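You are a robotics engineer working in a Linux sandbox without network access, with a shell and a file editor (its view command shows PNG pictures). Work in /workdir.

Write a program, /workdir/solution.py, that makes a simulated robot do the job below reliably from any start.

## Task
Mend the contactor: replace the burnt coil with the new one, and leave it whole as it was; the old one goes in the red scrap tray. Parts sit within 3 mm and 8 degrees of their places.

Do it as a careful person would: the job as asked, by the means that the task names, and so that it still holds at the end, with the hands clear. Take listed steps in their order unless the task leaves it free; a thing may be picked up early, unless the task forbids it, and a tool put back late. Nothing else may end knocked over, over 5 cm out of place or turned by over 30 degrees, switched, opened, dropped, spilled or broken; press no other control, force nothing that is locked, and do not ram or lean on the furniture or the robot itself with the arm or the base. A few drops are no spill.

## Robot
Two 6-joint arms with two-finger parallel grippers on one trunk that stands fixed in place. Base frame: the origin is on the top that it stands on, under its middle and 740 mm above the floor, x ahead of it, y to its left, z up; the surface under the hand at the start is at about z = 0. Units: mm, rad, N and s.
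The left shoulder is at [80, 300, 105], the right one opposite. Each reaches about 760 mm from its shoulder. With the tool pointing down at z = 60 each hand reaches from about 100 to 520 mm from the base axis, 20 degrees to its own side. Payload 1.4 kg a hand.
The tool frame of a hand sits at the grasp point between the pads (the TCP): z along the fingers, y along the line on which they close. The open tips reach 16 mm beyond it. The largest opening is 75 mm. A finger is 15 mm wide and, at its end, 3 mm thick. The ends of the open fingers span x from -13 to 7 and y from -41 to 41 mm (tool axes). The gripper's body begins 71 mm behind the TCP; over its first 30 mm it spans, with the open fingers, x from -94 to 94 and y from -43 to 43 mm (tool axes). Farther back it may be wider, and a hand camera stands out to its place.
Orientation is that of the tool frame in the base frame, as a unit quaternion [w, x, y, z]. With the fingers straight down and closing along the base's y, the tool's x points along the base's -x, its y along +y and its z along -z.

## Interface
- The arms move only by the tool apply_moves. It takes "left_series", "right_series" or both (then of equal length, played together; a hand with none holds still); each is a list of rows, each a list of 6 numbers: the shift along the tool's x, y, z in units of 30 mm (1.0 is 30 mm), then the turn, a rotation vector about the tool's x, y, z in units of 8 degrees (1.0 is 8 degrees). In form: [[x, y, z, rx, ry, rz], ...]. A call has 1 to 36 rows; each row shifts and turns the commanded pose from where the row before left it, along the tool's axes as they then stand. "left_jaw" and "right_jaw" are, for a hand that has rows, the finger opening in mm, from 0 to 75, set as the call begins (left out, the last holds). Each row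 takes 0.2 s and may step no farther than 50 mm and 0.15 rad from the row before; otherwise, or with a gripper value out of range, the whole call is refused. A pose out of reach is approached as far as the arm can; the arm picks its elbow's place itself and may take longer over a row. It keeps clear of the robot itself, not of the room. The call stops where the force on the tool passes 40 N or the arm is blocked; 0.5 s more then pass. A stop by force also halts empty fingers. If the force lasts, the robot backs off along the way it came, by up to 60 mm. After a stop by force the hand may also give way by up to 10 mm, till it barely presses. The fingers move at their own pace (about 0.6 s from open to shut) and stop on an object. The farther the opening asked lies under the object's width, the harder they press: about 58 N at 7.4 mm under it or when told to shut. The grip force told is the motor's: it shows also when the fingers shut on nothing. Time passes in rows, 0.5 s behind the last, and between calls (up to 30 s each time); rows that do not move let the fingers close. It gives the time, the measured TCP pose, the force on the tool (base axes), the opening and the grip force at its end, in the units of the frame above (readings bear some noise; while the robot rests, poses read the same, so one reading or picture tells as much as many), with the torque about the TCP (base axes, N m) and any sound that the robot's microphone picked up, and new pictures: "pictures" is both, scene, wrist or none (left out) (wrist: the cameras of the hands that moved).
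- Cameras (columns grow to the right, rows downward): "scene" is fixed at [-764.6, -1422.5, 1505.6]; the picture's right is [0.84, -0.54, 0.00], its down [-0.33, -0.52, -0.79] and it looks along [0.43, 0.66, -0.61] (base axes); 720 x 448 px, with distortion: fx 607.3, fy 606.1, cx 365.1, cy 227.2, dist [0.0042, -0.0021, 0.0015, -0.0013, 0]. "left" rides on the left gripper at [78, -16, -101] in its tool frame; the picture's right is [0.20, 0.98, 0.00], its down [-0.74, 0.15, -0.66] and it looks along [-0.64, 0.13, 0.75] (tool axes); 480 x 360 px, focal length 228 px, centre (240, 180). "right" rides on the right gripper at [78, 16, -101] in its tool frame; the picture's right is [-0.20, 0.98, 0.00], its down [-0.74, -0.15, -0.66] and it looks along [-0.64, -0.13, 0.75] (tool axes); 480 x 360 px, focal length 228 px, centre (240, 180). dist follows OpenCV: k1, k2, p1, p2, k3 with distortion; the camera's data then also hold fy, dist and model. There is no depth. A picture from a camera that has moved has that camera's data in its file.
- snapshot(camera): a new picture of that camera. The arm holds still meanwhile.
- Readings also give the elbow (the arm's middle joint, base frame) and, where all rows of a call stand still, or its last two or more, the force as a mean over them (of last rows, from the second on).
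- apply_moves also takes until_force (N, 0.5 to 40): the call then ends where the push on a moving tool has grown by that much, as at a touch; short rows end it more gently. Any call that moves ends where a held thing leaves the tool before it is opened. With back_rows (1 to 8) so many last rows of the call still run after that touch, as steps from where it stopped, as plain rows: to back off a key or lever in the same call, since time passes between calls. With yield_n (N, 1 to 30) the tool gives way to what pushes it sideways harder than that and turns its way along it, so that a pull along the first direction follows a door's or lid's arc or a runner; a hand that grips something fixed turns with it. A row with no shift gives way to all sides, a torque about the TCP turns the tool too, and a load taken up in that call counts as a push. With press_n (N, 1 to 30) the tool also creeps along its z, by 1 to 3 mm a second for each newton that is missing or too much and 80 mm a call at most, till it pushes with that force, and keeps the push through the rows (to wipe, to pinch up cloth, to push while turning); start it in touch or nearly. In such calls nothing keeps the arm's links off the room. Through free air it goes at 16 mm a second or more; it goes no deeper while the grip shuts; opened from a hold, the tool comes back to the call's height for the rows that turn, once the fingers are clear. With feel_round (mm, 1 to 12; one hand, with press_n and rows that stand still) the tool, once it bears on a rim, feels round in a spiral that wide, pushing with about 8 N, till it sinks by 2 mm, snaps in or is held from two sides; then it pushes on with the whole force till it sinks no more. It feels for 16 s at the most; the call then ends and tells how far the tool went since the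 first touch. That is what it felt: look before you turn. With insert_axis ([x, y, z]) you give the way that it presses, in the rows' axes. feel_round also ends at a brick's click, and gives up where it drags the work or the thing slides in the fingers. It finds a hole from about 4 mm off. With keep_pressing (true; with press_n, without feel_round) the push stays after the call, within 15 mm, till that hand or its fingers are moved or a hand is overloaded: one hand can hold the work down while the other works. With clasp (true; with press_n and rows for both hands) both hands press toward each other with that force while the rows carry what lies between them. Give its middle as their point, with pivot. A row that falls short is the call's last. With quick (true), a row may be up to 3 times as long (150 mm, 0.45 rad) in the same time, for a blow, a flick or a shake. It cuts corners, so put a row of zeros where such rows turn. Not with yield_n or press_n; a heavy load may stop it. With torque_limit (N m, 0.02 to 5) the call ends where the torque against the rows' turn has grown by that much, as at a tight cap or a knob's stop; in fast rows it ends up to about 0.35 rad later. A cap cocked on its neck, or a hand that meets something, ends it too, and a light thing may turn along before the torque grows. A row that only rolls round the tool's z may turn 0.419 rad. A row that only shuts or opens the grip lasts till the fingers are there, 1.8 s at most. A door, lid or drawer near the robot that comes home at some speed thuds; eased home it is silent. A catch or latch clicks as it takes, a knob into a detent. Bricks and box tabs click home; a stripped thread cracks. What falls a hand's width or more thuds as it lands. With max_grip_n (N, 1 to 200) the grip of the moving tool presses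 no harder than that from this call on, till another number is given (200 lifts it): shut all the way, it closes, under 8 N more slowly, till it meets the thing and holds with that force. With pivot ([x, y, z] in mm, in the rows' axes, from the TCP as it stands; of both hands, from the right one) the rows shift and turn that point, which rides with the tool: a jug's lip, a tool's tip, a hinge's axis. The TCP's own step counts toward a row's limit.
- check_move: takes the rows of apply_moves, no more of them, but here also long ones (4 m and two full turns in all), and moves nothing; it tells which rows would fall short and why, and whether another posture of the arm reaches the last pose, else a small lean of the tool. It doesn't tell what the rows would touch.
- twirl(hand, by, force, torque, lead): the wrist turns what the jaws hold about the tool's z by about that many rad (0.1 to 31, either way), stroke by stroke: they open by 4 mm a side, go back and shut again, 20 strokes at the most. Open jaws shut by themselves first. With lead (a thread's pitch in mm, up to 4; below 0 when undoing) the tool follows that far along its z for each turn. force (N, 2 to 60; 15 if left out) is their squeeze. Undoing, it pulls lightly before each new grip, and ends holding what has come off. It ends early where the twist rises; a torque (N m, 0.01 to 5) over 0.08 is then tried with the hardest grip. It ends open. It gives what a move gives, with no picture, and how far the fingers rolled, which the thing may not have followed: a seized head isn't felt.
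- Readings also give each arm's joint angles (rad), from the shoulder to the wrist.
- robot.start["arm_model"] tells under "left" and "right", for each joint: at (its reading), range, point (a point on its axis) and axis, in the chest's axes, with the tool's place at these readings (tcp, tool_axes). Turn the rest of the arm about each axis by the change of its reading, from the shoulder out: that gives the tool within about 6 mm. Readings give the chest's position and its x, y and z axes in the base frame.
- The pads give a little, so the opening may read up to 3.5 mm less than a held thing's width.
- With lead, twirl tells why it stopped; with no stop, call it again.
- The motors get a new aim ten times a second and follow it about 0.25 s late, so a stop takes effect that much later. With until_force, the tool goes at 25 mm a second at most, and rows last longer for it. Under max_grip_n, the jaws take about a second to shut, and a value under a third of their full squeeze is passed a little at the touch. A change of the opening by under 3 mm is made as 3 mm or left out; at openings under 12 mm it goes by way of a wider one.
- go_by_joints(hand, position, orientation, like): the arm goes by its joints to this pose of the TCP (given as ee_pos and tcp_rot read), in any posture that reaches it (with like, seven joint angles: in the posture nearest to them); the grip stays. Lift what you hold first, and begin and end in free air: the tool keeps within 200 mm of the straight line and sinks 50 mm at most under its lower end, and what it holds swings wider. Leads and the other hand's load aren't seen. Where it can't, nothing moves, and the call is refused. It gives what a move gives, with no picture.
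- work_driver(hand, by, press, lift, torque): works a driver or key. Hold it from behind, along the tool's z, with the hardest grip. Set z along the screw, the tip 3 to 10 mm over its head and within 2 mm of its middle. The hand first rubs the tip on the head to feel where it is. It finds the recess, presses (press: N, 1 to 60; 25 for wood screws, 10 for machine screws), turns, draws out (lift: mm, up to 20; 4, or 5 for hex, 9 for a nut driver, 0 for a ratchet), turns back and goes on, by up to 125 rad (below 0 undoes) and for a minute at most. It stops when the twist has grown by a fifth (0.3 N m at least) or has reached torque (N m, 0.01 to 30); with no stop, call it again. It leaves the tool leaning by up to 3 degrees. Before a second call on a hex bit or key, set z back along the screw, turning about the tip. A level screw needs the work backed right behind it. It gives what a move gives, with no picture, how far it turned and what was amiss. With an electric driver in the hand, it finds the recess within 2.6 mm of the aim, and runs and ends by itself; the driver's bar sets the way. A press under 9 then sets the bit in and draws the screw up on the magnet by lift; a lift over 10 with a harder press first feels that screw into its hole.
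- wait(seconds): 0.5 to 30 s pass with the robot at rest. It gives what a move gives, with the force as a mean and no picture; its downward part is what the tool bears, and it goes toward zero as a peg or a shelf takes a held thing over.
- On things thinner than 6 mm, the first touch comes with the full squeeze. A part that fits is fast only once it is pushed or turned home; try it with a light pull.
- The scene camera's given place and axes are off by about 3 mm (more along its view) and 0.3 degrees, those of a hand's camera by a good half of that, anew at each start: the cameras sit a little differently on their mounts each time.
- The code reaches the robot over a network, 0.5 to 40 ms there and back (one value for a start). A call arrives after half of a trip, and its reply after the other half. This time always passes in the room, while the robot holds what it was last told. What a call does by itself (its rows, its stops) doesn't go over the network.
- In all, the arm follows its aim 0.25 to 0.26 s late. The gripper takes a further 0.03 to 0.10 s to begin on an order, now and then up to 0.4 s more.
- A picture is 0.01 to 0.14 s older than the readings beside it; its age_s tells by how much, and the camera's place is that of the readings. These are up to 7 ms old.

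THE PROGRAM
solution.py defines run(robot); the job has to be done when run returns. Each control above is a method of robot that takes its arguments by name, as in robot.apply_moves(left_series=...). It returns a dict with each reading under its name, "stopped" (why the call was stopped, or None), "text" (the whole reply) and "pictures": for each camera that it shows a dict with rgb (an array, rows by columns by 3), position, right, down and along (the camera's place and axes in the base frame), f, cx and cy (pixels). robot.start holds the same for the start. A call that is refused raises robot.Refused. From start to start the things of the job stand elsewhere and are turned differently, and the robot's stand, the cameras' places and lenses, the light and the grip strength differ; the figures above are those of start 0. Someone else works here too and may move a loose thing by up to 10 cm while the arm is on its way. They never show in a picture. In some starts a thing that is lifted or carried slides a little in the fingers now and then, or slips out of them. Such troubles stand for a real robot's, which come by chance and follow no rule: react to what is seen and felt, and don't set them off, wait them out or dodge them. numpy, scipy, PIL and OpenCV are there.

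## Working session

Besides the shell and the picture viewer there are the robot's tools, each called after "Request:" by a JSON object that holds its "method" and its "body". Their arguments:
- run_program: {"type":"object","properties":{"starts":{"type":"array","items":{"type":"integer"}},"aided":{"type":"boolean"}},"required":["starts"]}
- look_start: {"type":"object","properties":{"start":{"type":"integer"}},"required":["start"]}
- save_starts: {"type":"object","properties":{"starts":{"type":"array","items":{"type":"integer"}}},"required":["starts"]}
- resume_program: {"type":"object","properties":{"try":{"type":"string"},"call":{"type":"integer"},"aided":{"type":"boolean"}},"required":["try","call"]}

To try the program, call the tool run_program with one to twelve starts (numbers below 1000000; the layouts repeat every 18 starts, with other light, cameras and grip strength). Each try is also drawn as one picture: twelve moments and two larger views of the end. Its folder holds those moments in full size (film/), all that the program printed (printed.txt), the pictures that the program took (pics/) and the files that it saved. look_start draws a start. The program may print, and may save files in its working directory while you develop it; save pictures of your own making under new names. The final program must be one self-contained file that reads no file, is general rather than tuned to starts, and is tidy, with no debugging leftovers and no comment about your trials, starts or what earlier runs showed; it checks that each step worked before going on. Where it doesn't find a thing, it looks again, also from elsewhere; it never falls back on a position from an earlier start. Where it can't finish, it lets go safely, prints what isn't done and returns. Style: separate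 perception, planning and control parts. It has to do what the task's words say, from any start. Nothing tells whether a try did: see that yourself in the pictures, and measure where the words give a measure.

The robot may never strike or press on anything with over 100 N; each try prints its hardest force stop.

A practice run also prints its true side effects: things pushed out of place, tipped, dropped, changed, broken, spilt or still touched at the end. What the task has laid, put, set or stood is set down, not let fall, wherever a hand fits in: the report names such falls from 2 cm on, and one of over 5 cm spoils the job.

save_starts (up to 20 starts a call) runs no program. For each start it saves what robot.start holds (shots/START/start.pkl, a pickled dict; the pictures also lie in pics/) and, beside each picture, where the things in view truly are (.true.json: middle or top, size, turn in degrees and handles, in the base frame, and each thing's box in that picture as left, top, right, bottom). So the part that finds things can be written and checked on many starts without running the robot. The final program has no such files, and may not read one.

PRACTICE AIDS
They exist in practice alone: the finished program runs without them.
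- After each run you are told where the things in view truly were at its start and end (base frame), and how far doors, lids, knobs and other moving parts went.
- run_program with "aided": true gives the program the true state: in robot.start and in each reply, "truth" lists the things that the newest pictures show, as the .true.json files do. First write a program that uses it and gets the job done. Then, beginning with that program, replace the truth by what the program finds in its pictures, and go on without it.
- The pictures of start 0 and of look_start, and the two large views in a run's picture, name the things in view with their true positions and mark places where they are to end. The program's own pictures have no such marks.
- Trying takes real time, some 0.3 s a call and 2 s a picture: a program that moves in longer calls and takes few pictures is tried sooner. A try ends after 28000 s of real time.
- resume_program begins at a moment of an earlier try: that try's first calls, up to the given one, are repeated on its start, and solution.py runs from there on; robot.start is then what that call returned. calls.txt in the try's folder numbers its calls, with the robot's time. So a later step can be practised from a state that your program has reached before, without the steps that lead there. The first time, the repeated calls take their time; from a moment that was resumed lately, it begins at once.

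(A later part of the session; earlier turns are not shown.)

```bash
cd /workdir; cat src/2_perception.py
```

```text
# =============================================================================
# Perception
# =============================================================================

def tone(rgb):
    """Colours as brightness and two hues, on a log scale where lighting only adds."""
    level = np.log(np.asarray(rgb, np.float32) + 15)
    red, green, blue = np.moveaxis(level, -1, 0)
    return np.stack([level.mean(-1), red - green, blue - green], -1)


def bell(values, mean, spread):
    """A normal density, but for a constant factor."""
    spread = np.asarray(spread, np.float32)
    return np.exp(-.5 * (((values - mean) / spread) ** 2).sum(-1)) / spread.prod()


TONES = tone([colour for colour, _, _ in MATERIALS.values()])
TONE_SPREADS = np.array([(light, hue, hue) for _, light, hue in MATERIALS.values()], np.float32)
GLARE = np.array([.45 if name in GLOSSY else .1 for name in MATERIALS], np.float32)[:, None, None]

# pose: where the model fits; quality: share of its edges that the picture shows;
# information: inverse covariance of a twist about the model's centre; support: edge points used.
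Match = namedtuple('Match', 'pose quality information support')


def reported_camera(picture):
    return pose_from_axes([picture[k] for k in ('right', 'down', 'along')], picture['position'])


def scatter(turn, shift, axes=np.eye(3)):
    """The covariance of a twist with these spreads about and along some axes."""
    frame = np.kron(np.eye(2), axes)
    spread = np.r_[np.broadcast_to(turn, 3), np.broadcast_to(shift, 3)]
    return frame @ np.diag(spread ** 2.) @ frame.T


def about(centre):
    """The matrix that restates a twist about the origin as one about a centre."""
    return np.block([[np.eye(3), np.zeros((3, 3))], [np.cross(centre, np.eye(3)), np.eye(3)]])


class View:
    """A picture, the pose of its camera, and the robot's parts that may block it."""

    def __init__(self, picture, camera, blockers, doubt=np.zeros((6, 6))):
        self.camera, self.blockers = camera, blockers
        self.doubt = doubt      # covariance of the camera's pose, as a twist about the origin
        self.anchored = False   # whether that pose has been corrected by this very picture
        self.focal = np.array([picture['f'], picture.get('fy', picture['f'])])
        self.middle = np.array([picture['cx'], picture['cy']]) - .5
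        self.size = np.array(picture['rgb'].shape[1::-1])
        image = np.asarray(picture['rgb'], np.float32)
        if picture.get('dist') is not None:
            lens = np.r_[np.c_[np.diag(self.focal), self.middle], [[0, 0, 1]]]
            image = cv2.undistort(image, lens, np.array(picture['dist'], float))
        self.image = cv2.GaussianBlur(image, (0, 0), .6)

    def doubt_at(self, point):
        """How far off a thing at a point may seem, for the camera's pose not being known."""
        return about(point) @ self.doubt @ about(point).T

    def project(self, points):
        """Pixels and depths of points."""
        local = (points - self.camera[:3, 3]) @ self.camera[:3, :3]
        pixels = local[..., :2] / np.maximum(local[..., 2:], 1) * self.focal + self.middle
        return pixels, local[..., 2]

    def rays(self, pixels):
        plane = (pixels - self.middle) / self.focal
        return np.c_[plane, np.ones(len(plane))] @ self.camera[:3, :3].T

    def inside(self, pixels):
        return ((pixels > 2) & (pixels < self.size - 3)).all(-1)

    def colours(self, pixels):
        where = pixels.astype(np.float32)
        return cv2.remap(self.image, where[..., 0], where[..., 1], cv2.INTER_CUBIC,
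                         borderMode=cv2.BORDER_REPLICATE).clip(0)

    def entries(self, rays, body):
        """For each solid of a body and each ray: at how many ray lengths it enters, or inf."""
        eye = apply(inv(body.pose), self.camera[:3, 3]).astype(np.float32)
        planes = body.shape.planes.transpose(1, 0, 2)
        height = np.float32(body.slack) - planes[..., :3] @ eye - planes[..., 3]
        slope = planes[..., :3] @ (rays @ body.pose[:3, :3]).astype(np.float32).T
        reach = height[..., None] / np.where(np.abs(slope) < 1e-9, np.float32(1e-9), slope)
        enter = np.where(slope < 0, reach, 0).max(0)
        leave = np.where(slope >= 0, reach, np.inf).min(0)
        return np.where(enter < leave, enter, np.inf)

    def cast(self, rays, bodies):
        """Depth and material of what rays meet of some bodies: inf and the bench if nothing."""
        depths = np.vstack([np.full(len(rays), np.inf)]
                           + [self.entries(rays, body._replace(slack=0)) for body in bodies])
        materials = np.concatenate([[BENCH]] + [body.shape.materials for body in bodies])
        return depths.min(0), materials[depths.argmin(0)]

    def sees(self, points, others):
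        """Which points lie in the picture with nothing in front of them."""
        pixels, depth = self.project(points)
        seen = (depth > 20) & self.inside(pixels)
        for body in [*others, *self.blockers]:
            seen[seen] = (self.entries(points[seen] - self.camera[:3, 3], body) >= 1).all(0)
        return seen

    def paint(self, rate):
        """A picture of small whole numbers, worked out from the rays of every fourth pixel."""
        pixels = np.mgrid[2:self.size[0]:4, 2:self.size[1]:4].T
        values = rate(self.rays(pixels.reshape(-1, 2))).reshape(pixels.shape[:2])
        return cv2.resize(values.astype(np.uint8), tuple(self.size), interpolation=cv2.INTER_NEAREST)

    def blocked(self, others):
        """A mask of the pixels that the robot or some other bodies cover."""
        return self.paint(lambda rays: sum(np.isfinite(self.entries(rays, body)).any(0)
                                           for body in [*others, *self.blockers])) > 0

    def lighting(self):
        """The picture's brightness and colour cast, told by how the bench looks in it."""
        pixels = np.mgrid[2:self.size[0]:4, 2:self.size[1]:4].T.reshape(-1, 2)
        rays = self.rays(pixels)
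        ground = self.camera[:3, 3] + rays * self.camera[2, 3] / np.maximum(-rays[:, 2:], 1e-3)
        near = (np.abs(ground[:, :2] - (250, 0)) < (300, 500)).all(1)
        tones = tone(self.image[pixels[near, 1], pixels[near, 0]]) - TONES[BENCH]
        cast = np.zeros(3)
        for spread in ((.5, .08, .1), (.4, .05, .07), (.3, .04, .05)):
            weight = np.exp(-.5 * (((tones - cast) / spread) ** 2).sum(1))
            cast = weight @ tones / (weight.sum() + 10)
        return cast.astype(np.float32)

    @cached_property
    def odds(self):
        """Per material and pixel, the log odds that the pixel shows that material."""
        tones = tone(self.image) - self.lighting()
        density = np.array([bell(tones, mean, spread) for mean, spread in zip(TONES, TONE_SPREADS)])
        for name, colour in SHEEN.items():
            density[list(MATERIALS).index(name)] += .4 * bell(tones, tone(colour), (.2, .11, .15))
        return np.log((1 - GLARE) * density / (.5 * density[BENCH] + 3) + GLARE).clip(max=2.5)


def edge_points(view, shape, frame, others):
    """Points on a model's visible edges, with normals, weights and the materials beside them."""
    ends = apply(frame, shape.edges)
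    span = np.linalg.norm(np.diff(view.project(ends)[0], axis=1)[:, 0], axis=1)
    counts = np.clip(np.round((span - 1.5) / 2.5), 0, 150).astype(int)
    edge = np.repeat(np.arange(len(ends)), counts)
    rank = np.arange(len(edge)) - np.repeat(np.cumsum(counts) - counts, counts)
    along = ends[edge, 1] - ends[edge, 0]
    points = ends[edge, 0] + along * ((rank + .8) / (counts[edge] + .6))[:, None]
    seen = view.sees(points, [Body(shape, frame, -.25), *others])
    points, along, edge = points[seen], along[seen], edge[seen]
    pixels = view.project(points)[0]
    tangents = view.project(points + .01 * along)[0] - pixels
    normals = tangents[:, ::-1] * (-1, 1) / np.linalg.norm(tangents, axis=1, keepdims=True)

    # Edges that run side by side in the picture blur together, so they count for less.
    weights = np.ones(len(points))
    i, j = cKDTree(pixels).query_pairs(2.8, output_type='ndarray').T
    gap = np.abs(((pixels[i] - pixels[j]) * normals[i]).sum(1))
    parallel = np.abs((normals[i] * normals[j]).sum(1)) > .9
    crowded = (edge[i] != edge[j]) & parallel & (gap > .4) & (gap < 2.2)
    weights[i[crowded]] = weights[j[crowded]] = .25

    beside = np.r_[pixels - 1.3 * normals, pixels + 1.3 * normals]
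    sides = view.cast(view.rays(beside), [Body(shape, frame), *others, *view.blockers])[1]
    return points, normals, weights, sides.reshape(2, -1)


def edge_evidence(view, pixels, normals, sides, reach):
    """Offsets along the normals at which the picture has an edge, and how well each one fits."""
    steps = np.arange(-reach - 2, reach + 2.01, .5)
    across = pixels[:, None] + steps[:, None] * normals[:, None]
    tangents = (normals[:, ::-1] * (1, -1))[:, None]
    profile = sum(view.colours(across + k * tangents) for k in (-1.2, 0, 1.2)) / 3
    slope = np.linalg.norm(profile[:, 4:-2] - profile[:, 2:-4], axis=2)
    before, peak, after = slope[:, :-2], slope[:, 1:-1], slope[:, 2:]
    bend = np.minimum(before - 2 * peak + after, -1e-6)
    offsets = steps[4:-4] + np.clip(.25 * (before - after) / bend, -.3, .3)
    strength = ((peak >= after) & (peak > before)) * peak ** 2 / (peak ** 2 + 64)

    tones = tone(profile)
    jump = tones[:, 7:-1] - tones[:, 1:-7]
    expected = (TONES[sides[1]] - TONES[sides[0]])[:, None]
    spread = np.hypot(*TONE_SPREADS[sides])[:, None] * (1, .8, .8) + .15 * np.abs(expected)
    jump, expected = jump / spread, expected / spread
    scale = np.clip((jump * expected).sum(2) / ((expected ** 2).sum(2) + 1e-6), .6, 1.2)
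    likeness = np.exp(-.5 * ((jump - scale[..., None] * expected) ** 2).sum(2))
    unknown_ground = np.where((sides == BENCH).any(0), .2, .05)[:, None]
    return offsets, strength * np.minimum(1, unknown_ground + 1.5 * likeness)


def fit(view, shape, guess, doubt, others=(), reaches=(4, 2.5, 1.5), twist=np.zeros(6)):
    """Pull a model from a guess, known with some doubt, onto the picture's edges."""
    centre, prior = apply(guess, shape.centre), inv(doubt)
    for reach in reaches:
        frame = twisted(guess, twist, centre)
        points, normals, weights, sides = edge_points(view, shape, frame, others)
        if len(points) < 10:
            return Match(guess, 0., np.zeros((6, 6)), 0.)
        model, pixels = apply(inv(frame), points), view.project(points)[0]
        offsets, evidence = edge_evidence(view, pixels, normals, sides, reach)
        for blur in reach * np.array([.5, .45, .4, .3, .25, .25]):
            points = apply(twisted(guess, twist, centre), model)
            moved, depth = view.project(points)
            misses = offsets - ((moved - pixels) * normals).sum(1, keepdims=True)
            votes = evidence * np.exp(-.5 * (misses / blur) ** 2)
            best = np.arange(len(points)), votes.argmax(1)
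            trust = weights * votes[best] * evidence[best] / (votes.sum(1) + .15)
            trust /= (2.5 * blur) ** 2
            slope = np.c_[normals * view.focal, -(normals * (moved - view.middle)).sum(1)]
            slope = slope / depth[:, None] @ view.camera[:3, :3].T
            jacobian = np.c_[np.cross(points - centre - twist[3:], slope), slope]
            information = jacobian.T @ (jacobian * trust[:, None])
            step = np.linalg.solve(information + prior,
                                   jacobian.T @ (trust * misses[best]) - prior @ twist)
            twist = np.r_[rotvec(rot(step[:3]) @ rot(twist[:3])), twist[3:] + step[3:]]
    shown = (evidence * np.exp(-.5 * (misses / .7) ** 2)).max(1)
    return Match(twisted(guess, twist, centre), weights @ shown / weights.sum(),
                 information, weights.sum())


def track(view, shape, guess, doubt, others=(), tries=8):
    """Fit a model from its guessed pose and from some poses round it, and keep the best."""
    twists = np.random.default_rng(0).multivariate_normal(np.zeros(6), doubt, tries)
    matches = [fit(view, shape, guess, doubt, others, twist=twist)
               for twist in [np.zeros(6), *twists]]
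    centre = apply(guess, shape.centre)

    def merit(match):
        twist = twist_between(guess, match.pose, centre)
        return match.quality - .004 * twist @ np.linalg.solve(doubt, twist)

    return max(matches, key=merit)


class ColourMatcher:
    """Rates places of a model by the colours that one view has there.

    Other bodies are masked out, but for the ground: those on which the thing may lie."""

    def __init__(self, view, shape, others, ground):
        self.view, self.shape = view, shape
        behind = view.paint(lambda rays: view.cast(rays, ground)[1])
        explained = np.take_along_axis(view.odds, behind[None], 0).clip(0) * (behind != BENCH)
        self.odds = np.pad((view.odds - explained) * ~view.blocked(others), ((0, 0), (1, 1), (1, 1)))
        side = int(np.clip((shape.high - shape.low).max() / 15, 14, 28))
        self.cells = np.argwhere(np.ones((side, side)))

    def rate(self, frame, shifts):
        """Mean log odds of the model at a pose, moved by each of some small shifts."""
        eye = self.view.camera[:3, 3]
        sight = apply(frame, self.shape.centre) - eye
        across = np.linalg.svd(sight[None])[2][1:]
        corners = apply(frame, self.shape.corners) - eye
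        outline = corners @ across.T / np.maximum(corners @ sight / (sight @ sight), .3)[:, None]
        spots = (self.cells / self.cells.max() * 1.2 - .1) * np.ptp(outline, axis=0)
        rays = sight + (outline.min(0) + spots) @ across
        depth, materials = self.view.cast(rays, [Body(self.shape, frame)])
        hit = np.isfinite(depth)
        if not hit.any():
            return np.zeros(len(shifts))
        gap, nearest = cKDTree(self.cells[hit]).query(self.cells)
        points, rim = eye + rays * depth[hit][nearest, None], ~hit & (gap < 1.5)
        main = np.full(rim.sum(), np.bincount(materials[hit]).argmax())
        spill = self._odds_at(points[rim], main, shifts).clip(0).sum(0) / max(rim.sum(), 1)
        return self._odds_at(points[hit], materials[hit], shifts).mean(0) - spill / 2

    def _odds_at(self, points, materials, shifts):
        pixels, depth = self.view.project(points + shifts[:, None])
        column, row = np.clip(pixels + 1.5, 0, self.view.size + 1).astype(int).T
        return self.odds[materials[:, None], row, column] * (depth.T > 1)


def grid(step, reach):
    """Level shifts on a square grid, up to so many steps each way."""
    line = np.arange(-reach, reach + 1) * step
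    return np.array([(x, y, 0) for x in line for y in line])


# How a thing may be off a pose that it was tried in: the spreads of its turn and of its shift.
STANDING = (.006, .006, .12), (12, 12, 1.5)
LYING_ANYHOW = (.15, .15, .15), (8, 8, 6)


def scan(matchers, middle, radius, stances, step):
    """The best place for each stance on each tile of the area round a point, as (score, pose)."""
< truncated lines 289-362 >
...hting: sighting.merit + .3 * (slant(sighting.match.pose) < .2))


def turns(degrees, base=np.eye(4)):
    """Stances made by turning one stance about the vertical."""
    return [upright(yaw=yaw) @ base for yaw in np.radians(degrees)]


class Calibration:
    """A Kalman filter for the contactor's place and the errors of the joints and cameras.

    The contactor is fixed to the bench, so each picture of it tells where that camera is."""

    CONTACTOR = slice(0, 3)
    CAMERA = {'scene': slice(3, 9), 'left': slice(9, 15), 'right': slice(15, 21)}
    ARM = {'left': slice(21, 27), 'right': slice(27, 33)}

    def __init__(self):
        mount, arm = [.004] * 3 + [1.5] * 3, [.022, .012, .016, .025, .03, .045]
        spreads = [.2, 30, 30] + [.006] * 3 + [4] * 3 + 2 * mount + 2 * arm
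        self.state, self.covariance = np.zeros(33), np.diag(np.square(spreads))

    @property
    def contactor(self):
        yaw, x, y = self.state[self.CONTACTOR]
        return upright(x, y, 0, yaw)

    def put_contactor(self, frame):
        self.state[self.CONTACTOR] = heading(frame), *frame[:2, 3]

    def joint_errors(self, side):
        return self.state[self.ARM[side]]

    def loosen(self, side, travel):
        """Play and sag change the joints' errors, the more the farther they have turned."""
        index = np.r_[self.ARM[side]]
        self.covariance[index, index] += (.001 + .003 * np.minimum(travel / .1, 1)) ** 2

    def camera(self, name, nominal, arm=None):
        """A camera's true pose, and the twist about the origin that each unknown gives it."""
        effect, frame = np.zeros((6, 33)), nominal
        if arm is not None:
            tool, points, axes = arm
            effect[:, self.ARM[name]] = np.c_[axes, np.cross(points, axes)].T
            frame = tool @ nominal
        effect[:, self.CAMERA[name]] = about(-frame[:3, 3]) @ np.kron(np.eye(2), frame[:3, :3])
        return frame @ twisted(np.eye(4), self.state[self.CAMERA[name]], np.zeros(3)), effect

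    def seeming(self, effect, centre):
        """The twist about a centre by which each unknown seems to move the contactor."""
        jacobian = -about(centre) @ effect
        jacobian[2:5, self.CONTACTOR] += np.eye(3)
        return jacobian

    def update(self, jacobian, twist, match):
        """Take in that the contactor was seen off its place. Tells whether that is believable."""
        noise = inv(match.information + inv(scatter(1, 300))) * 2 + scatter(.0008, .12)
        expected = jacobian @ self.covariance @ jacobian.T + noise
        if twist @ np.linalg.solve(expected, twist) > 300 * match.quality ** 3 + match.support / 20:
            return False
        gain = self.covariance @ jacobian.T @ inv(expected)
        self.state += gain @ twist
        self.covariance -= gain @ expected @ gain.T
        return True


class World:
    """What is where, as far as the pictures have shown.

    A part is seated in the contactor, loose at a known pose, lost since some pose, or in a hand."""

    def __init__(self):
        self.calibration = Calibration()
        self.contactor_found = False
        self.seated = ('burnt coil', *MENDED[1:])
        self.loose, self.lost = {}, {}
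        self.tumbled = set()   # things that were lost sight of, and may lie any way up since
        self.shunned = []      # places on the bench that turned out not to be free

    def seat(self, name):
        return raised(self.calibration.contactor, PARTS[name].seat)

    def pose(self, name):
        return self.seat(name) if name in self.seated else self.loose[name]

    def forget(self, name):
        self.seated = tuple(part for part in self.seated if part != name)
        self.loose.pop(name, None)
        self.lost.pop(name, None)

    def lose(self, name, last):
        self.forget(name)
        self.lost[name] = last
        self.tumbled |= {name} & set(PARTS)

    def put(self, name, frame):
        """Note a loose thing's pose. It looks the same turned half round: the nearer way counts."""
        last = self.loose.get(name, self.lost.get(name, frame))
        self.forget(name)
        self.loose[name] = max(frame, frame @ upright(yaw=np.pi),
                               key=lambda way: np.sum(way[:3, :3] * last[:3, :3]))

    def contactor(self, but=None):
        seated = tuple(part for part in self.seated if part != but)
        return Body(contactor_shape(seated), self.calibration.contactor, .8)

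    def body(self, name):
        if name == 'contactor':
            return self.contactor()
        return Body(SHAPES[name], self.loose[name], 8 if name == 'leaflet' else 2)

    def bodies(self, *but):
        """All known things, but for the named ones."""
        bodies = [self.body(name) for name in self.loose if name not in but]
        if self.contactor_found and 'contactor' not in but:
            bodies.append(self.contactor(*set(but) & set(self.seated)))
        return bodies

    def holders(self):
        """The known things that a part may be in or on."""
        return ['contactor'] + ['scrap tray'] * ('scrap tray' in self.loose)

    def place_of(self, name, frame=None):
        """What a part is in, over or against: the 'contactor', the 'scrap tray' or the 'bench'."""
        points = apply(self.pose(name) if frame is None else frame,
                       lattice(SHAPES[name].low, SHAPES[name].high, 15))
        for place in self.holders():
            shape, frame, _ = self.body(place)
            if (np.abs(apply(inv(frame), points)[:, :2]) < shape.high[:2] + 3).all(1).any():
                return place
        return 'bench'

    def astray(self, name):
        """Whether a loose part lies anyhow, rather than standing upright on the bare bench."""
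        return name in PARTS and name in self.loose and (
            slant(self.loose[name]) > .12 or self.loose[name][2, 3] > 12
            or self.place_of(name) != 'bench')

    def in_tray(self, name):
        if name not in self.loose or 'scrap tray' not in self.loose:
            return False
        local = inv(self.loose['scrap tray']) @ self.loose[name]
        return bool((np.abs(apply(local, SHAPES[name].centre)) < (62, 47, 34)).all())


class Eyes:
    """Takes pictures and keeps the world up to date with them."""

    def __init__(self, robot, world, hands):
        self.robot, self.world, self.hands = robot, world, hands
        self.calibration = world.calibration

    def view(self, name, picture=None):
        """A camera's view, its pose corrected by the contactor wherever that shows."""
        if picture is None:
            picture = self.robot.snapshot(camera=name)['pictures'][name]
        view, effect = self._view(name, picture)
        if self.world.contactor_found and self._calibrate(view, effect):
            view, _ = self._view(name, picture)
            view.anchored = True
        return view

    def _view(self, name, picture):
        own = self.hands.get(name)
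        if own is None:
            camera, effect = self.calibration.camera(name, reported_camera(picture))
        else:
            camera, effect = self.calibration.camera(name, own.mount, own.arm.chain(own.joints))
        blockers = [Body(MAST), Body(FEET, slack=-3)]
        for hand in self.hands.values():
            blockers += hand.bodies(2)[1:] if hand is own else hand.bodies(4)
        view = View(picture, camera, blockers, effect @ self.calibration.covariance @ effect.T)
        return view, effect

    def _calibrate(self, view, effect):
        shape, frame, _ = self.world.contactor()
        centre, others = apply(frame, shape.centre), self.world.bodies('contactor')
        jacobian = self.calibration.seeming(effect, centre)
        doubt = jacobian @ self.calibration.covariance @ jacobian.T + scatter(.003, .7)
        blur = np.sqrt(np.trace(doubt[3:, 3:])) * view.focal[0] / max(view.project(centre)[1], 90)
        if blur < 5:
            match = track(view, shape, frame, 2 * doubt, others, 2)
        else:
            match = track(view, shape, frame, 2 * doubt, others, 8)
            stances = turns((-6, 0, 6), upright(yaw=heading(frame)))
            for _, place in search([view], shape, centre, 60, stances, others, count=3):
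                twist = twist_between(frame, place, centre)
                rival = fit(view, shape, frame, 2 * doubt, others, (8, 6, 4, 2.5, 1.5), twist)
                match = max(match, rival, key=lambda m: m.quality)
        return (match.quality > .42 and match.support > 50 and self.calibration.update(
            jacobian, twist_between(frame, match.pose, centre), match))

    # ---- finding things. Each method tells whether the thing shows, and notes where it is.

    def find_contactor(self, views):
        sighting = best_of(locate(views, self.world.contactor().shape, (270, 0), 380,
                                  turns(range(-90, 91, 15)), self.world.bodies()))
        if sighting.score > .4 and sighting.match.quality > .45:
            self.calibration.put_contactor(sighting.match.pose)
            self.world.contactor_found = True
        return self.world.contactor_found

    def find_leaflet(self, views):
        sighting = best_of(locate(views, SHAPES['leaflet'], (480, 0), 330, turns(range(-63, 64, 9))))
        if sighting.score > .5 and sighting.match.quality > .4:
            self.world.loose['leaflet'] = sighting.match.pose
        return 'leaflet' in self.world.loose

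    def _accept(self, name, sightings, least):
        sighting = best_of(sightings)
        if sighting.merit > least and sighting.match.quality > .3:
            self.world.put(name, sighting.match.pose)
            return True
        return False

    def find_standing(self, name, views, middle, radius, stances=None, least=2.4):
        """Look round a point for a thing that stands on the bench."""
        hints = [self.world.loose[name]] if name in self.world.loose else []
        return self._accept(name, locate(
            views, SHAPES[name], middle, radius, stances or turns(range(0, 180, 15)),
            self.world.bodies(name), hints=hints), least)

    def _surroundings(self, name):
        """The bodies that can only hide a stray part, and those that it may lie on."""
        holders = self.world.holders()
        return (self.world.bodies(name, *holders),
                [self.world.body(holder)._replace(slack=0) for holder in holders])

    def find_fallen(self, name, views, middle, radius):
        """Look round a point for a part that may lie any way up, also on the contactor."""
        shape, (others, ground) = SHAPES[name], self._surroundings(name)
        tips = np.radians([(0, 0, 0), (180, 0, 0), (90, 0, 0), (0, 90, 0), (125, 0, 0), (0, 145, 0)])
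        stances = [stance for i, tip in enumerate(tips) for stance in
                   turns(range(0, 360 if i > 1 else 180, 20), shape.resting(rot(tip)))]
        contactor, sightings = self.calibration.contactor[:3, 3], []
        areas = [(middle, radius, 2)]
        if np.linalg.norm((middle - contactor)[:2]) < radius:
            areas += [(contactor, 50, level) for level in (30, 58, 86)]
        for centre, reach, level in areas:
            sightings += locate(views, shape, centre, reach, [raised(s, level) for s in stances],
                                others, ground, LYING_ANYHOW)
        return self._accept(name, sightings, 3.4)

    def find_again(self, name, view):
        """Look for a loose thing where it was, then as far round as it may have been moved."""
        known = self.world.loose[name]
        if name in self.world.tumbled:
            return self.find_fallen(name, [view], known[:3, 3], 20)
        if self.world.astray(name):
            others, ground = self._surroundings(name)
            stance = upright(*-known[:2, 3]) @ known
            return self._accept(name, locate([view], SHAPES[name], known[:3, 3], 15, [stance], others,
                                             ground, LYING_ANYHOW, [known]), 2.6)
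        stances = turns((-12, 0, 12), upright(yaw=heading(known)))
        return (self.find_standing(name, [view], known[:3, 3], 25, stances, 3.9)
                or self.find_standing(name, [view], known[:3, 3], 160, least=3))

    # ---- close looks

    def refine(self, name, view):
        """Correct the pose of a loose part that has only just been seen."""
        known = self.world.loose[name]
        turn = .04 if self.world.astray(name) else (.006, .006, .04)
        doubt = scatter(turn, 2.5) + view.doubt_at(known[:3, 3]) / 4
        others, ground = self._surroundings(name)
        match = track(view, SHAPES[name], known, doubt, [*others, *ground])
        if match.quality > .35 and match.support > 50:
            self.world.put(name, match.pose)

    def sits(self, name, view):
        """Whether a part shows in its seat."""
        seat = self.world.seat(name)
        match = track(view, SHAPES[name], seat, scatter(.03, 2), self.world.bodies(name))
        twist = twist_between(seat, match.pose, apply(seat, SHAPES[name].centre))
        return (match.quality > .3 and np.linalg.norm(twist[:3]) < .1
                and np.abs(twist[3:]).max() < 3.2)

    def measure_held(self, hand, view):
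        """Update where the held part is in the fingers. Tells whether it shows there."""
        shape, tool, others = SHAPES[hand.load], hand.pose, self.world.bodies()
        firm = scatter((.008, .012, .008), (1.2, 1.2, 1), tool[:3, :3])
        loose = scatter((.012, .05, .012), (2.5, 1.5, 2.5), tool[:3, :3])
        view.blockers = [body for body in view.blockers if body.shape is not shape]
        match = track(view, shape, tool @ hand.gripped_at, firm, others, 4)
        slides = [track(view, shape, hand.held_pose, loose, others)]
        if slides[0].quality < .5:
            down = backed(tool, -1)[:3, 3] - tool[:3, 3]
            slides += [fit(view, shape, twisted(hand.held_pose, np.r_[turn * tool[:3, 1], slide * down],
                                                tool[:3, 3]), loose, others)
                       for slide in range(0, 28, 3) for turn in (-.3, -.15, 0, .15, .3)]
        slid = max(slides, key=lambda m: m.quality)
        if slid.quality > max(match.quality + .1, .28):
            match, hand.gripped_at = slid, inv(tool) @ slid.pose
        if match.quality > .28:
            hand.load_pose = inv(tool) @ match.pose
        view.blockers.append(Body(shape, hand.held_pose, 3))
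        return match.quality > .28

    def bare(self, view, name, frame):
        """Whether the bench is bare where a part is to stand and round it, as far as that shows."""
        shape = SHAPES[name]
        points = apply(frame, lattice(shape.low - 15, shape.high + 15, 7)) * (1, 1, 0)
        pixels = view.project(points[view.sees(points, self.world.bodies())])[0]
        column, row = pixels.round().astype(int).T
        return (view.odds[BENCH, row, column] < -1.8).sum() < .12 * len(pixels) + 20
```

```bash
cd /workdir; sed -n 285,366p src/2_perception.py; cat src/3_planning.py
```

```text
def scan(matchers, middle, radius, stances, step):
    """The best place for each stance on each tile of the area round a point, as (score, pose)."""
    size = np.ptp(matchers[0].shape.corners, axis=0).max()
    distance = min(np.linalg.norm(matcher.view.camera[:3, 3] - middle) for matcher in matchers)
    reach = int(np.ceil(min(max(distance / 8, size / 6, 35), radius) / step))
    width, shifts, tiles = (2 * reach + 1) * step, grid(step, reach), []
    for centre in middle + grid(width, int(radius / width + .5)):
        near = shifts[np.linalg.norm(centre + shifts - middle, axis=1) <= radius]
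        facing = [matcher for matcher in matchers if matcher.view.sees(
            centre + grid((width + size) / 6, 3) + (0, 0, 20), ()).any()]
        if len(near) and facing:
            tiles.append((centre, near, facing))

    def best(stance, centre, near, facing):
        score = sum(matcher.rate(upright(*centre) @ stance, near) for matcher in facing)
        return score.max(), upright(*centre + near[score.argmax()]) @ stance

    if len(stances) > 30:
        samples = stances[::len(stances) // 8 | 1]
        tiles = sorted(tiles, key=lambda tile: -max(best(s, *tile)[0] for s in samples))[:4]
    return [best(stance, *tile) for tile in tiles for stance in stances]


def search(views, shape, middle, radius, stances, others=(), ground=(), freedom=STANDING,
           count=6, hints=()):
    """The places within a radius where a model's colours fit best, as (score, pose).

    The stances are the poses about the origin in which the thing may stand or lie.
    Hints are poses that are rated and given in any case."""
    matchers = [ColourMatcher(view, shape, others, ground) for view in views]
    step = min(np.ptp(shape.corners, axis=0).max() / 10, 18)
    found = scan(matchers, np.array([*middle[:2], 0]), radius, stances, step)
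    places = [(sum(matcher.rate(hint, np.zeros((1, 3)))[0] for matcher in matchers), hint)
              for hint in hints]
    if freedom is STANDING:
        rounds = [(lattice((0, 0, -.14), (0, 0, .14), .071), grid(step / 3, 3))]
    else:
        cube = lattice((-1, -1, -1), (1, 1, 1), 1)
        rounds = [(cube * turn, lattice((-2, -2, -2), (2, 2, 2), 1) * step / 2) for turn in (.22, .11)]
    for score, frame in sorted(found, key=lambda item: -item[0])[:count]:
        for turns_tried, shifts in rounds:
            trials = [twisted(frame, np.r_[turn, 0, 0, 0], apply(frame, shape.centre))
                      for turn in turns_tried]
            scores = sum(np.array([matcher.rate(trial, shifts) for trial in trials])
                         for matcher in matchers)
            turn, shift = np.unravel_index(scores.argmax(), scores.shape)
            score, frame = scores.max(), upright(*shifts[shift]) @ trials[turn]
        places.append((score, frame))
    return places


class Sighting(namedtuple('Sighting', 'score match view')):
    """A place where a model fits, with the scores of its colours and of its edges."""

    @property
    def sureness(self):
        return self.match.quality * self.match.support / (self.match.support + 30)

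    @property
    def merit(self):
        return min(self.score, 2.5) + 6 * self.sureness


def locate(views, shape, middle, radius, stances, others=(), ground=(), freedom=STANDING, hints=()):
    """Find a thing by its colours, then by its edges. Gives the sightings."""
    count = 6 if freedom is STANDING else 12
    places = search(views, shape, middle, radius, stances, others, ground, freedom, count, hints)
    return [Sighting(score, fit(view, shape, frame, scatter(*freedom) + view.doubt_at(frame[:3, 3]),
                                [*others, *ground], (6, 4, 2.5, 1.5)), view)
            for score, frame in places if score > -.5 for view in views]


def best_of(sightings):
    """The best of some sightings. A thing is likelier to stand upright than to lie."""
    return max(sightings, default=Sighting(-9, Match(np.eye(4), 0, None, 0), None),
               key=lambda sighting: sighting.merit + .3 * (slant(sighting.match.pose) < .2))


def turns(degrees, base=np.eye(4)):
    """Stances made by turning one stance about the vertical."""


# =============================================================================
# Planning
# =============================================================================

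# pose: that of the tool in the part's frame; width: that of the part between the fingers.
Grip = namedtuple('Grip', 'cost pose width')
# target: the pose in which the part is to be left; place: what it is then in or on.
Plan = namedtuple('Plan', 'cost hand grip target place')


def ranked(options):
    """The possible ones of some grips or plans, cheapest first."""
    return sorted((option for option in options if option.cost < np.inf), key=lambda o: o.cost)


# ---- keeping clear

def gaps(points, bodies, exact=False):
    """For each point, a lower bound on its distance from the nearest of some bodies."""
    points = np.asarray(points, np.float32)
    least = np.full(points.shape[:-1], np.inf, np.float32)
    for body in bodies:
        local = apply(inv(body.pose).astype(np.float32), points.reshape(-1, 3)).T
        for planes in body.shape.planes if exact else body.shape.bulk:
            gap = (planes[:, :3] @ local + planes[:, 3:]).max(0) - body.slack
            least = np.minimum(least, gap.reshape(least.shape))
    return least


@lru_cache
def hand_outline(opening, fine=False):
    """Balls (x, y, z, radius in the tool frame) that outline a hand."""
    points = [np.unique(gripper_shape(opening).corners, axis=0),
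              lattice((-90, -46, -64), (8, 46, -64), 12 if fine else 33)]
    if fine:
        z, far, *faces = np.transpose(FINGER[::-1])
        points.append([(x, side * (opening / 2 + np.interp(level, z, y)), level)
                       for level, y, side in product(range(16, -60, -4), faces, (-1, 1))
                       for x in np.linspace(np.interp(level, z, far), 7, 6)])
    balls = [(80, 0, -105, 30), (40, 0, -112, 20), (-44, 0, -120, 42), (-44, 0, -170, 45)]
    return np.r_[np.pad(np.vstack(points), ((0, 0), (0, 1))), balls]


def clearance(arm, joints, outline, bodies):
    """How far the hand and the forearm stay from some bodies, and from the bench."""
    tool, points, _ = arm.chain(joints)
    share = np.linspace(0, 1, 5)[:, None]
    forearm = points[..., 2:3, :] * (1 - share) + points[..., 3:4, :] * share
    centres = np.concatenate([apply(tool, outline[:, :3]), forearm], -2)
    radii = np.r_[outline[:, 3], [45] * 5]
    return (gaps(centres, bodies) - radii).min(-1), (centres[..., 2] - radii).min(-1)


def between(knots, count):
    """Evenly spaced postures on the straight pieces between knots (the second last axis)."""
    share = np.arange(1, count + 1)[:, None] / count
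    pieces = knots[..., :-1, None, :] * (1 - share) + knots[..., 1:, None, :] * share
    return np.concatenate([knots[..., :1, :], pieces.reshape(knots.shape[:-2] + (-1, 6))], -2)


def detours(arm, start, goal):
    """Pairs of postures to pass through: over the straight way, at various heights."""
    line = between(np.array([start, goal]), 4)
    tools = arm.tool(line)
    low, high = sorted(tools[[0, -1], 2, 3])
    levels = np.array([low + 25, high, high + 20, high + 50])
    joints, room = arm.solve(np.array([[raised(tool, level - tool[2, 3]) for level in levels]
                                       for tool in tools]))
    stops = [(i, joints[i, j]) for i, j in np.argwhere(room > .02)]
    return np.array([line[[1, 3]]] + [(a, b) for (i, a), (j, b) in product(stops, stops) if i < j])


def route(arm, start, goal, outline, bodies, cruise, laden):
    """A path of postures that keeps clear of some bodies, and at a cruising height over the bench.

    A load is carried no higher than need be."""
    def rate(vias):
        ends = np.ones((len(vias), 1, 1))
        paths = between(np.concatenate([ends * start, vias, ends * goal], 1), 12)
        clear, height = clearance(arm, paths, outline, bodies)
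        steps = (np.linalg.norm(np.diff(arm.tool(paths)[..., :3, 3], axis=1), axis=2)
                 + 60 * np.linalg.norm(np.diff(paths, axis=1), axis=2))
        toll = (1 + (np.maximum(0, 32 - clear) / 9) ** 2 + (np.maximum(0, cruise - height) / 12) ** 2
                + laden * height / 60)
        costs = (steps * np.maximum(toll[:, 1:], toll[:, :-1])).sum(1)
        best = costs.argmin()
        return vias[best], paths[best], np.minimum(clear, height)[best], np.cumsum(np.r_[0, steps[best]])

    vias, random = detours(arm, start, goal), np.random.default_rng(0)
    for spread in (.3, .25, .2, .15, .1, .07, .05, .03):
        best, path, clear, way = rate(vias)
        if (clear >= np.minimum(24, np.minimum(clear[0] + way / 5, clear[-1] + (way[-1] - way) / 5)) - 2).all():
            break
        shaken = best + spread * random.normal(size=(60, 2, 6)) * (1, 1, 1, 1, .5, 1)
        vias = np.r_[best[None], shaken.clip(*(arm.limits + (.06, -.06)).T)]
    if clear.min() < min(6, clear[0] - 4, clear[-1] - 4):
        raise Trouble('there is no clear way for the arm')
    return path


# ---- grips

def jaw_gap(width):
    """The opening with which the fingers go round something of that width."""
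    return int(min(75, width + 18))


def usual_grips(name, for_contactor):
    """Grips from above on an upright part. A coil on the bench may be held either way."""
    part = PARTS[name]
    faces = part.faces if 'coil' in name and not for_contactor else part.faces[:1]
    return [Grip(abs(tilt - 15) / 12, pointing_down((0, 0, part.grip), *np.radians([yaw + way, tilt])), width)
            for (yaw, width, _), way, tilt in product(faces, (0, 180), range(0, 41, 5))]


@lru_cache
def pinches(name):
    """Grips on a part from all round and of all depths. The more of the pads bears, the better."""
    part, grips = [Body(SHAPES[name], slack=0)], []
    pad = lattice((-28, 0, -13), (7, 0, 16), 2)
    pad = pad[pad[:, 0] > np.interp(pad[:, 2], *np.transpose(FINGER[::-1])[:2])]
    for yaw, width, height in PARTS[name].faces:
        tools = np.array([
            pointing_down((0, 0, height), *np.radians([yaw + way, tilt])) @ upright(-2, 0, depth - 16)
            for way, tilt, depth in product((0, 180), range(0, 360, 5), range(-18, 19, 3))])
        areas = 4 * (gaps(apply(tools, pad + (0, width / 2 - 1, 0)), part, True) < 0).sum(1)
        outline = hand_outline(width + 6, True)
        clear = (gaps(apply(tools, outline[:, :3]), part, True) - outline[:, 3]).min(1)
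        grips += [Grip(2 + 400 / area, tool, width)
                  for tool, area, free in zip(tools, areas, clear > 2) if free and area > 45]
    return grips


def fitted(name, grip, frame, bodies=()):
    """A grip, dearer if the hand has little room or slants much for the part being at a pose."""
    tool, outline = frame @ grip.pose, hand_outline(jaw_gap(grip.width), True)
    tilt = np.pi - slant(tool)
    if tilt > 1:
        return grip._replace(cost=np.inf)
    points, foot = apply(tool, outline[:, :3]), SHAPES[name].levels(frame)[0]
    clear = (points[:, 2] - outline[:, 3]).min() - foot * (foot < 6)
    if bodies and clear > 2:
        way = [points, *(apply(backed(tool, back), outline[:, :3]) for back in (10, 25))]
        clear = min(clear, (gaps(way, bodies, True) - outline[:, 3]).min() + 1)
    return grip._replace(cost=grip.cost + 2 * tilt ** 2 + 10 / clear if clear > 2 else np.inf)


def stances(name):
    """The ways in which a part can be laid on the bench: upright, then on a side or an end."""
    ways = [(1, 0, 0), (-1, 0, 0)] + [(0, 1, 0), (0, -1, 0)] * (name != 'armature')
    return [np.eye(4)] + [SHAPES[name].resting(rot(np.pi / 2 * np.array(way))) for way in ways]


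def leaned(name, stance, grip):
    """A stance, or one so near that the part drops into it, if that spares the hand much slant."""
    tool = stance @ grip.pose
    lean = np.clip(np.pi - slant(tool) - np.radians(40), 0, .2) * np.sign(tool[2, 0])
    if abs(lean) < .01:
        return stance
    return SHAPES[name].resting(rot(-lean * tool[:3, 1]) @ stance[:3, :3])


def settled(name, frame, target):
    """The pose that a part let go at some pose drops into, on the level of a target pose."""
    shape = SHAPES[name]
    up = frame[2, :3].round() / np.linalg.norm(frame[2, :3].round())
    stance = shape.resting(rot(np.cross(frame[:3, :3] @ up, (0, 0, 1))) @ frame[:3, :3])
    return upright(*apply(frame, shape.centre)[:2], shape.levels(target)[0]) @ stance


def distinct(plans, count):
    """For each hand, the first few of some plans whose grips differ in more than depth."""
    kinds = {}
    for plan in plans:
        turn = tuple((3 * plan.grip.pose[:3, :3]).round().ravel())
        kinds.setdefault(plan.hand, {}).setdefault(turn, plan)
    return [plan for kind in kinds.values() for plan in list(kind.values())[:count]]


def open_height(name, frame, tool):
    """How far over a tool pose its open fingers are well clear of a part."""
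    return SHAPES[name].levels(frame)[1] - tool[2, 3] + 42


def likeliest_seat(misses):
    """How far off its seeming place a seat most likely is, given the offsets that missed it.

    The pictures tell least about x, as the camera looks that way."""
    offsets = grid(.5, 12)

    def catches(tries):
        return .9 * np.exp(-((np.reshape(tries, (-1, 1, 3)) - offsets)[..., :2] / 1.3) ** 4).prod(2)

    odds = bell(offsets, 0, (2.2, 1, 1)) * (1 - catches(misses)).prod(0)
    return offsets[(catches(offsets) @ odds).argmax()]


class Planner:
    """Chooses hands, grips, places and ways."""

    def __init__(self, world, hands):
        self.world, self.hands = world, hands
        self.random = np.random.default_rng(0)
        self.whim = 0   # by how much costs are shaken, so that what has failed is not repeated

    def _shaken(self, cost):
        return cost + self.whim * self.random.random()

    def obstacles(self, hand, *but, resting=False):
        """What a hand has to keep clear of; the other arm is where it is, or at rest."""
        bodies = self.world.bodies(*but) + [Body(MAST, slack=6), Body(FEET, slack=5)]
        for other in self.hands.values():
            if other is not hand:
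                bodies += other.bodies(35, self.rest(other) if resting else None)
        return bodies

    # ---- postures and ways

    @staticmethod
    def rest(hand):
        """The posture in which an arm is out of the way."""
        position = hand.arm.foot + (150, 105 * HANDS[hand.side], 185)
        return hand.arm.solve(pointing_down(position, 0, .35))[0]

    @staticmethod
    def lookout(hand, inward):
        """The posture from which a hand's camera looks over the bench, turned inward."""
        side = HANDS[hand.side]
        position = hand.arm.foot + (170 * np.cos(inward / 4), -side * 170 * np.sin(inward / 4), 185)
        return hand.arm.solve(pointing_down(position, -side * inward, .3))[0]

    def viewpoints(self, point):
        """Hands and postures from which a camera sees a point well: best first, no two alike."""
        found, chosen, point = [], [], np.array([*point[:2], 20])
        for hand in self.hands.values():
            bearing, bodies = np.arctan2(*(point - hand.arm.foot)[1::-1]), self.obstacles(hand, resting=True)
            for distance, pitch, swing in product((250, 310, 400, 520), (.2, .45, .7, .95), (-1, -.5, 0, .5, 1)):
                eye = point - distance * pointing_down(point, bearing + swing, pitch)[:3, 2]
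                tool = pointing_down(eye, bearing + swing, pitch - .35) @ upright(*-hand.mount[:3, 3])
                joints, room = hand.arm.solve(tool)
                clear, height = clearance(hand.arm, joints, hand_outline(75), bodies)
                if room > .05 and clear > 20 and height > 110:
                    hidden = gaps(np.linspace(eye, point, 30)[:-4], self.world.bodies()).min() < 0
                    found.append((self._shaken(distance / 70 + pitch + 3 * hidden), hand, joints, eye))
        for _, hand, joints, eye in sorted(found, key=lambda item: item[0]):
            if all(np.linalg.norm(eye - other) > 130 for _, _, other in chosen):
                chosen.append((hand, joints, eye))
        return [(hand, joints) for hand, joints, _ in chosen]

    def route(self, hand, goal, start=None):
        outline = hand_outline(round(hand.opening))
        if hand.load:
            load = apply(hand.load_pose, lattice(SHAPES[hand.load].low, SHAPES[hand.load].high, 35))
            outline = np.r_[outline, np.pad(load, ((0, 0), (0, 1)))]
        cruise = 130 if self.world.lost else 58
        return route(hand.arm, hand.joints if start is None else start, goal, outline,
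                     self.obstacles(hand), cruise, bool(hand.load))

    def lift(self, name, frame, place):
        """How far a part at some pose has to rise to be clear of a place."""
        level = {'contactor': self.world.contactor(name).shape.high[2] + 15, 'scrap tray': 65}
        return max(30, level.get(place, 0) - SHAPES[name].levels(frame)[0])

    def escape(self, hand):
        """How far a laden hand has to rise for its load to be clear of what is under it."""
        name, frame = hand.load, hand.held_pose
        level = {'contactor': self.world.contactor().shape.high[2] + 15, 'scrap tray': 65}
        return level.get(self.world.place_of(name, frame), 30) - SHAPES[name].levels(frame)[0]

    def hover(self, name, frame, grip, place):
        """How high over its grip on a part the hand comes and goes."""
        return max(self.lift(name, frame, place), open_height(name, frame, frame @ grip.pose))

    # ---- grips and places

    def strain(self, hand, name, grips, frames, place):
        """For each grip and each pose of a part, how awkward it is there; inf where impossible."""
        tools = frames @ np.array([grip.pose for grip in grips])[:, None]
        height = min(self.hover(name, frames[0], grip, place) for grip in grips) + 8
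        joints, room = hand.arm.solve(np.array([tools, raised(tools, height)]))
        cost, usable = np.full(tools.shape[:2], np.inf), room.min(0) > .03
        if usable.any():
            joints, room = joints[:, usable], room[:, usable].min(0)
            bodies = self.obstacles(hand, name, *{place} & {'contactor'}, resting=True)
            outline = hand_outline(jaw_gap(min(grip.width for grip in grips)))
            clear = clearance(hand.arm, joints, outline, bodies)[0].min(0)
            reach = np.linalg.norm(tools[usable, :2, 3] - hand.arm.foot[:2], axis=1)
            cost[usable] = np.where(clear > 2, (
                10 * np.maximum(0, .25 - room) + np.maximum(0, 30 - clear) ** 2 / 120
                + np.abs(joints[0, :, 5]) / 2 + np.abs(reach - 290) / 100
                + np.maximum(0, 210 - reach) / 20), np.inf)
        return cost

    def options(self, name, grips, frames, place):
        """The hands and grips that can serve one of some poses, as plans, best first."""
        plans = []
        for hand in self.hands.values() if grips else ():
            for grip, costs in zip(grips, self.strain(hand, name, grips, frames, place)):
                cost = self._shaken(grip.cost + costs.min())
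                plans.append(Plan(cost, hand, grip, frames[costs.argmin()], place))
        return ranked(plans)

    def targets(self, name, place):
        """The poses in which a part may end in the contactor or in the tray, and what each costs."""
        if place == 'contactor':
            frames = self.world.seat(name) @ np.array(turns((0, 180) if 'coil' in name else (0,)))
            return frames, np.zeros(len(frames))
        frames = np.array([upright(x, 0, TRAY_FLOOR) @ turn
                           for x, turn in product((-22, 0, 22), turns(range(0, 360, 30)))])
        return self.world.pose(place) @ frames, np.abs(frames[:, 0, 3]) / 20

    def spots(self, name):
        """Free poses for a part on the bench round the contactor, and what each costs."""
        middle = self.world.calibration.contactor[:3, 3]
        places = middle + grid(30, 11)
        distance = np.linalg.norm(places - middle, axis=1)
        bodies = self.world.bodies(name) + [Body(MAST, slack=70), Body(FEET, slack=25)]
        free = gaps(places + (0, 0, 5), bodies, True) - np.hypot(*SHAPES[name].high[:2])
        cost = distance / 100 + np.maximum(0, 45 - free) / 15
        for other in set(self.world.loose) & set(PARTS) - {name}:
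            apart = np.linalg.norm(places - self.world.loose[other][:3, 3], axis=1)
            cost += np.maximum(0, (170 if other == 'new coil' else 120) - apart) / 10
        for point in self.world.shunned:
            cost += np.maximum(0, 110 - np.linalg.norm(places - point, axis=1)) / 5
        keep = np.flatnonzero((free > 15) & (distance < 330) & (places[:, 0] > 60))
        headings = turns(range(0, 360, 30))
        frames = [upright(*place) @ turn for place, turn in product(places[keep], headings)]
        return np.array(frames).reshape(-1, 4, 4), np.repeat(cost[keep], len(headings))

    def setdowns(self, name, pickups, stance, onward=None):
        """Plans that follow some pickups by laying the part on the bench in a stance.

        If onward plans are given, one of their grips has to be able to take it from there."""
        places, costs = self.spots(name)
        plans = []
        if onward is not None:
            costs = costs + 5 + np.min([np.full(len(costs), np.inf)] + [
                plan.cost + self.strain(plan.hand, name, [plan.grip], places @ stance, 'bench')[0]
                for plan in distinct(onward, 2)], 0)
        places, costs = places[costs < np.inf], costs[costs < np.inf]
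        for pickup in distinct(pickups, 2) if len(places) else ():
            frames = places @ leaned(name, stance, pickup.grip)
            total = costs + self.strain(pickup.hand, name, [pickup.grip], frames, 'bench')[0]
            for _ in range(2):
                target = frames[total.argmin()]
                plans.append(pickup._replace(cost=pickup.cost + total.min(), target=target, place='bench'))
                total[np.linalg.norm(frames[:, :3, 3] - target[:3, 3], axis=1) < 70] = np.inf
        return plans

    def deliveries(self, name, place):
        """Plans that take an upright part to a place, or on the bench to where that is easier."""
        source, plans, onward = self.world.place_of(name), [], None
        pickups = self.options(name, usual_grips(name, source == 'contactor'),
                               self.world.pose(name)[None], source)
        if place != 'bench':
            (frames, costs), grips = self.targets(name, place), usual_grips(name, place == 'contactor')
            for pickup in pickups:
                if pickup.grip.width in [grip.width for grip in grips]:
                    total = costs + self.strain(pickup.hand, name, [pickup.grip], frames, place)[0]
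                    plans.append(pickup._replace(cost=pickup.cost + total.min(),
                                                 target=frames[total.argmin()], place=place))
            if min([plan.cost for plan in plans], default=np.inf) < 13:
                return ranked(plans)
            onward = self.options(name, grips, frames, place)[:1]
        return ranked(plans + self.setdowns(name, pickups, np.eye(4), onward))

    def rightings(self, name, pickups):
        """Plans that follow some pickups by standing the part upright, or a step nearer to that."""
        plans = []
        for lying, stance in enumerate(stances(name)):
            usable = ranked(plan._replace(cost=plan.cost + fitted(
                name, plan.grip._replace(cost=0), leaned(name, stance, plan.grip)).cost)
                for plan in pickups)
            onward = None
            if lying and usable:
                grips = ranked(fitted(name, grip, stance) for grip in pinches(name))
                grips = ranked(fitted(name, grip, leaned(name, np.eye(4), grip)) for grip in grips)
                onward = [Plan(grip.cost, hand, grip, None, 'bench')
                          for grip, hand in product(grips, self.hands.values())]
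            plans += self.setdowns(name, usable, stance, onward)
            if len(ranked(plans)) >= 4:
                break
        return ranked(plans)

    def transfers(self, name, place):
        """Plans for taking a part to the 'bench', 'scrap tray' or 'contactor', or toward it."""
        plans = [] if self.world.astray(name) else self.deliveries(name, place)
        if plans or name in self.world.seated:
            return plans
        frame, bodies = self.world.pose(name), self.world.bodies(name)
        near = [body for body in bodies if gaps([frame[:3, 3]], [body])[0] < 160]
        grips = ranked(fitted(name, grip, frame, near) for grip in pinches(name))
        return self.rightings(name, self.options(name, grips, frame[None], self.world.place_of(name)))

    def unloadings(self, hand):
        """Plans for putting what a hand holds on the bench."""
        grip = Grip(0, inv(hand.load_pose), hand.load_width)
        return self.rightings(hand.load, [Plan(0, hand, grip, None, 'bench')])
```

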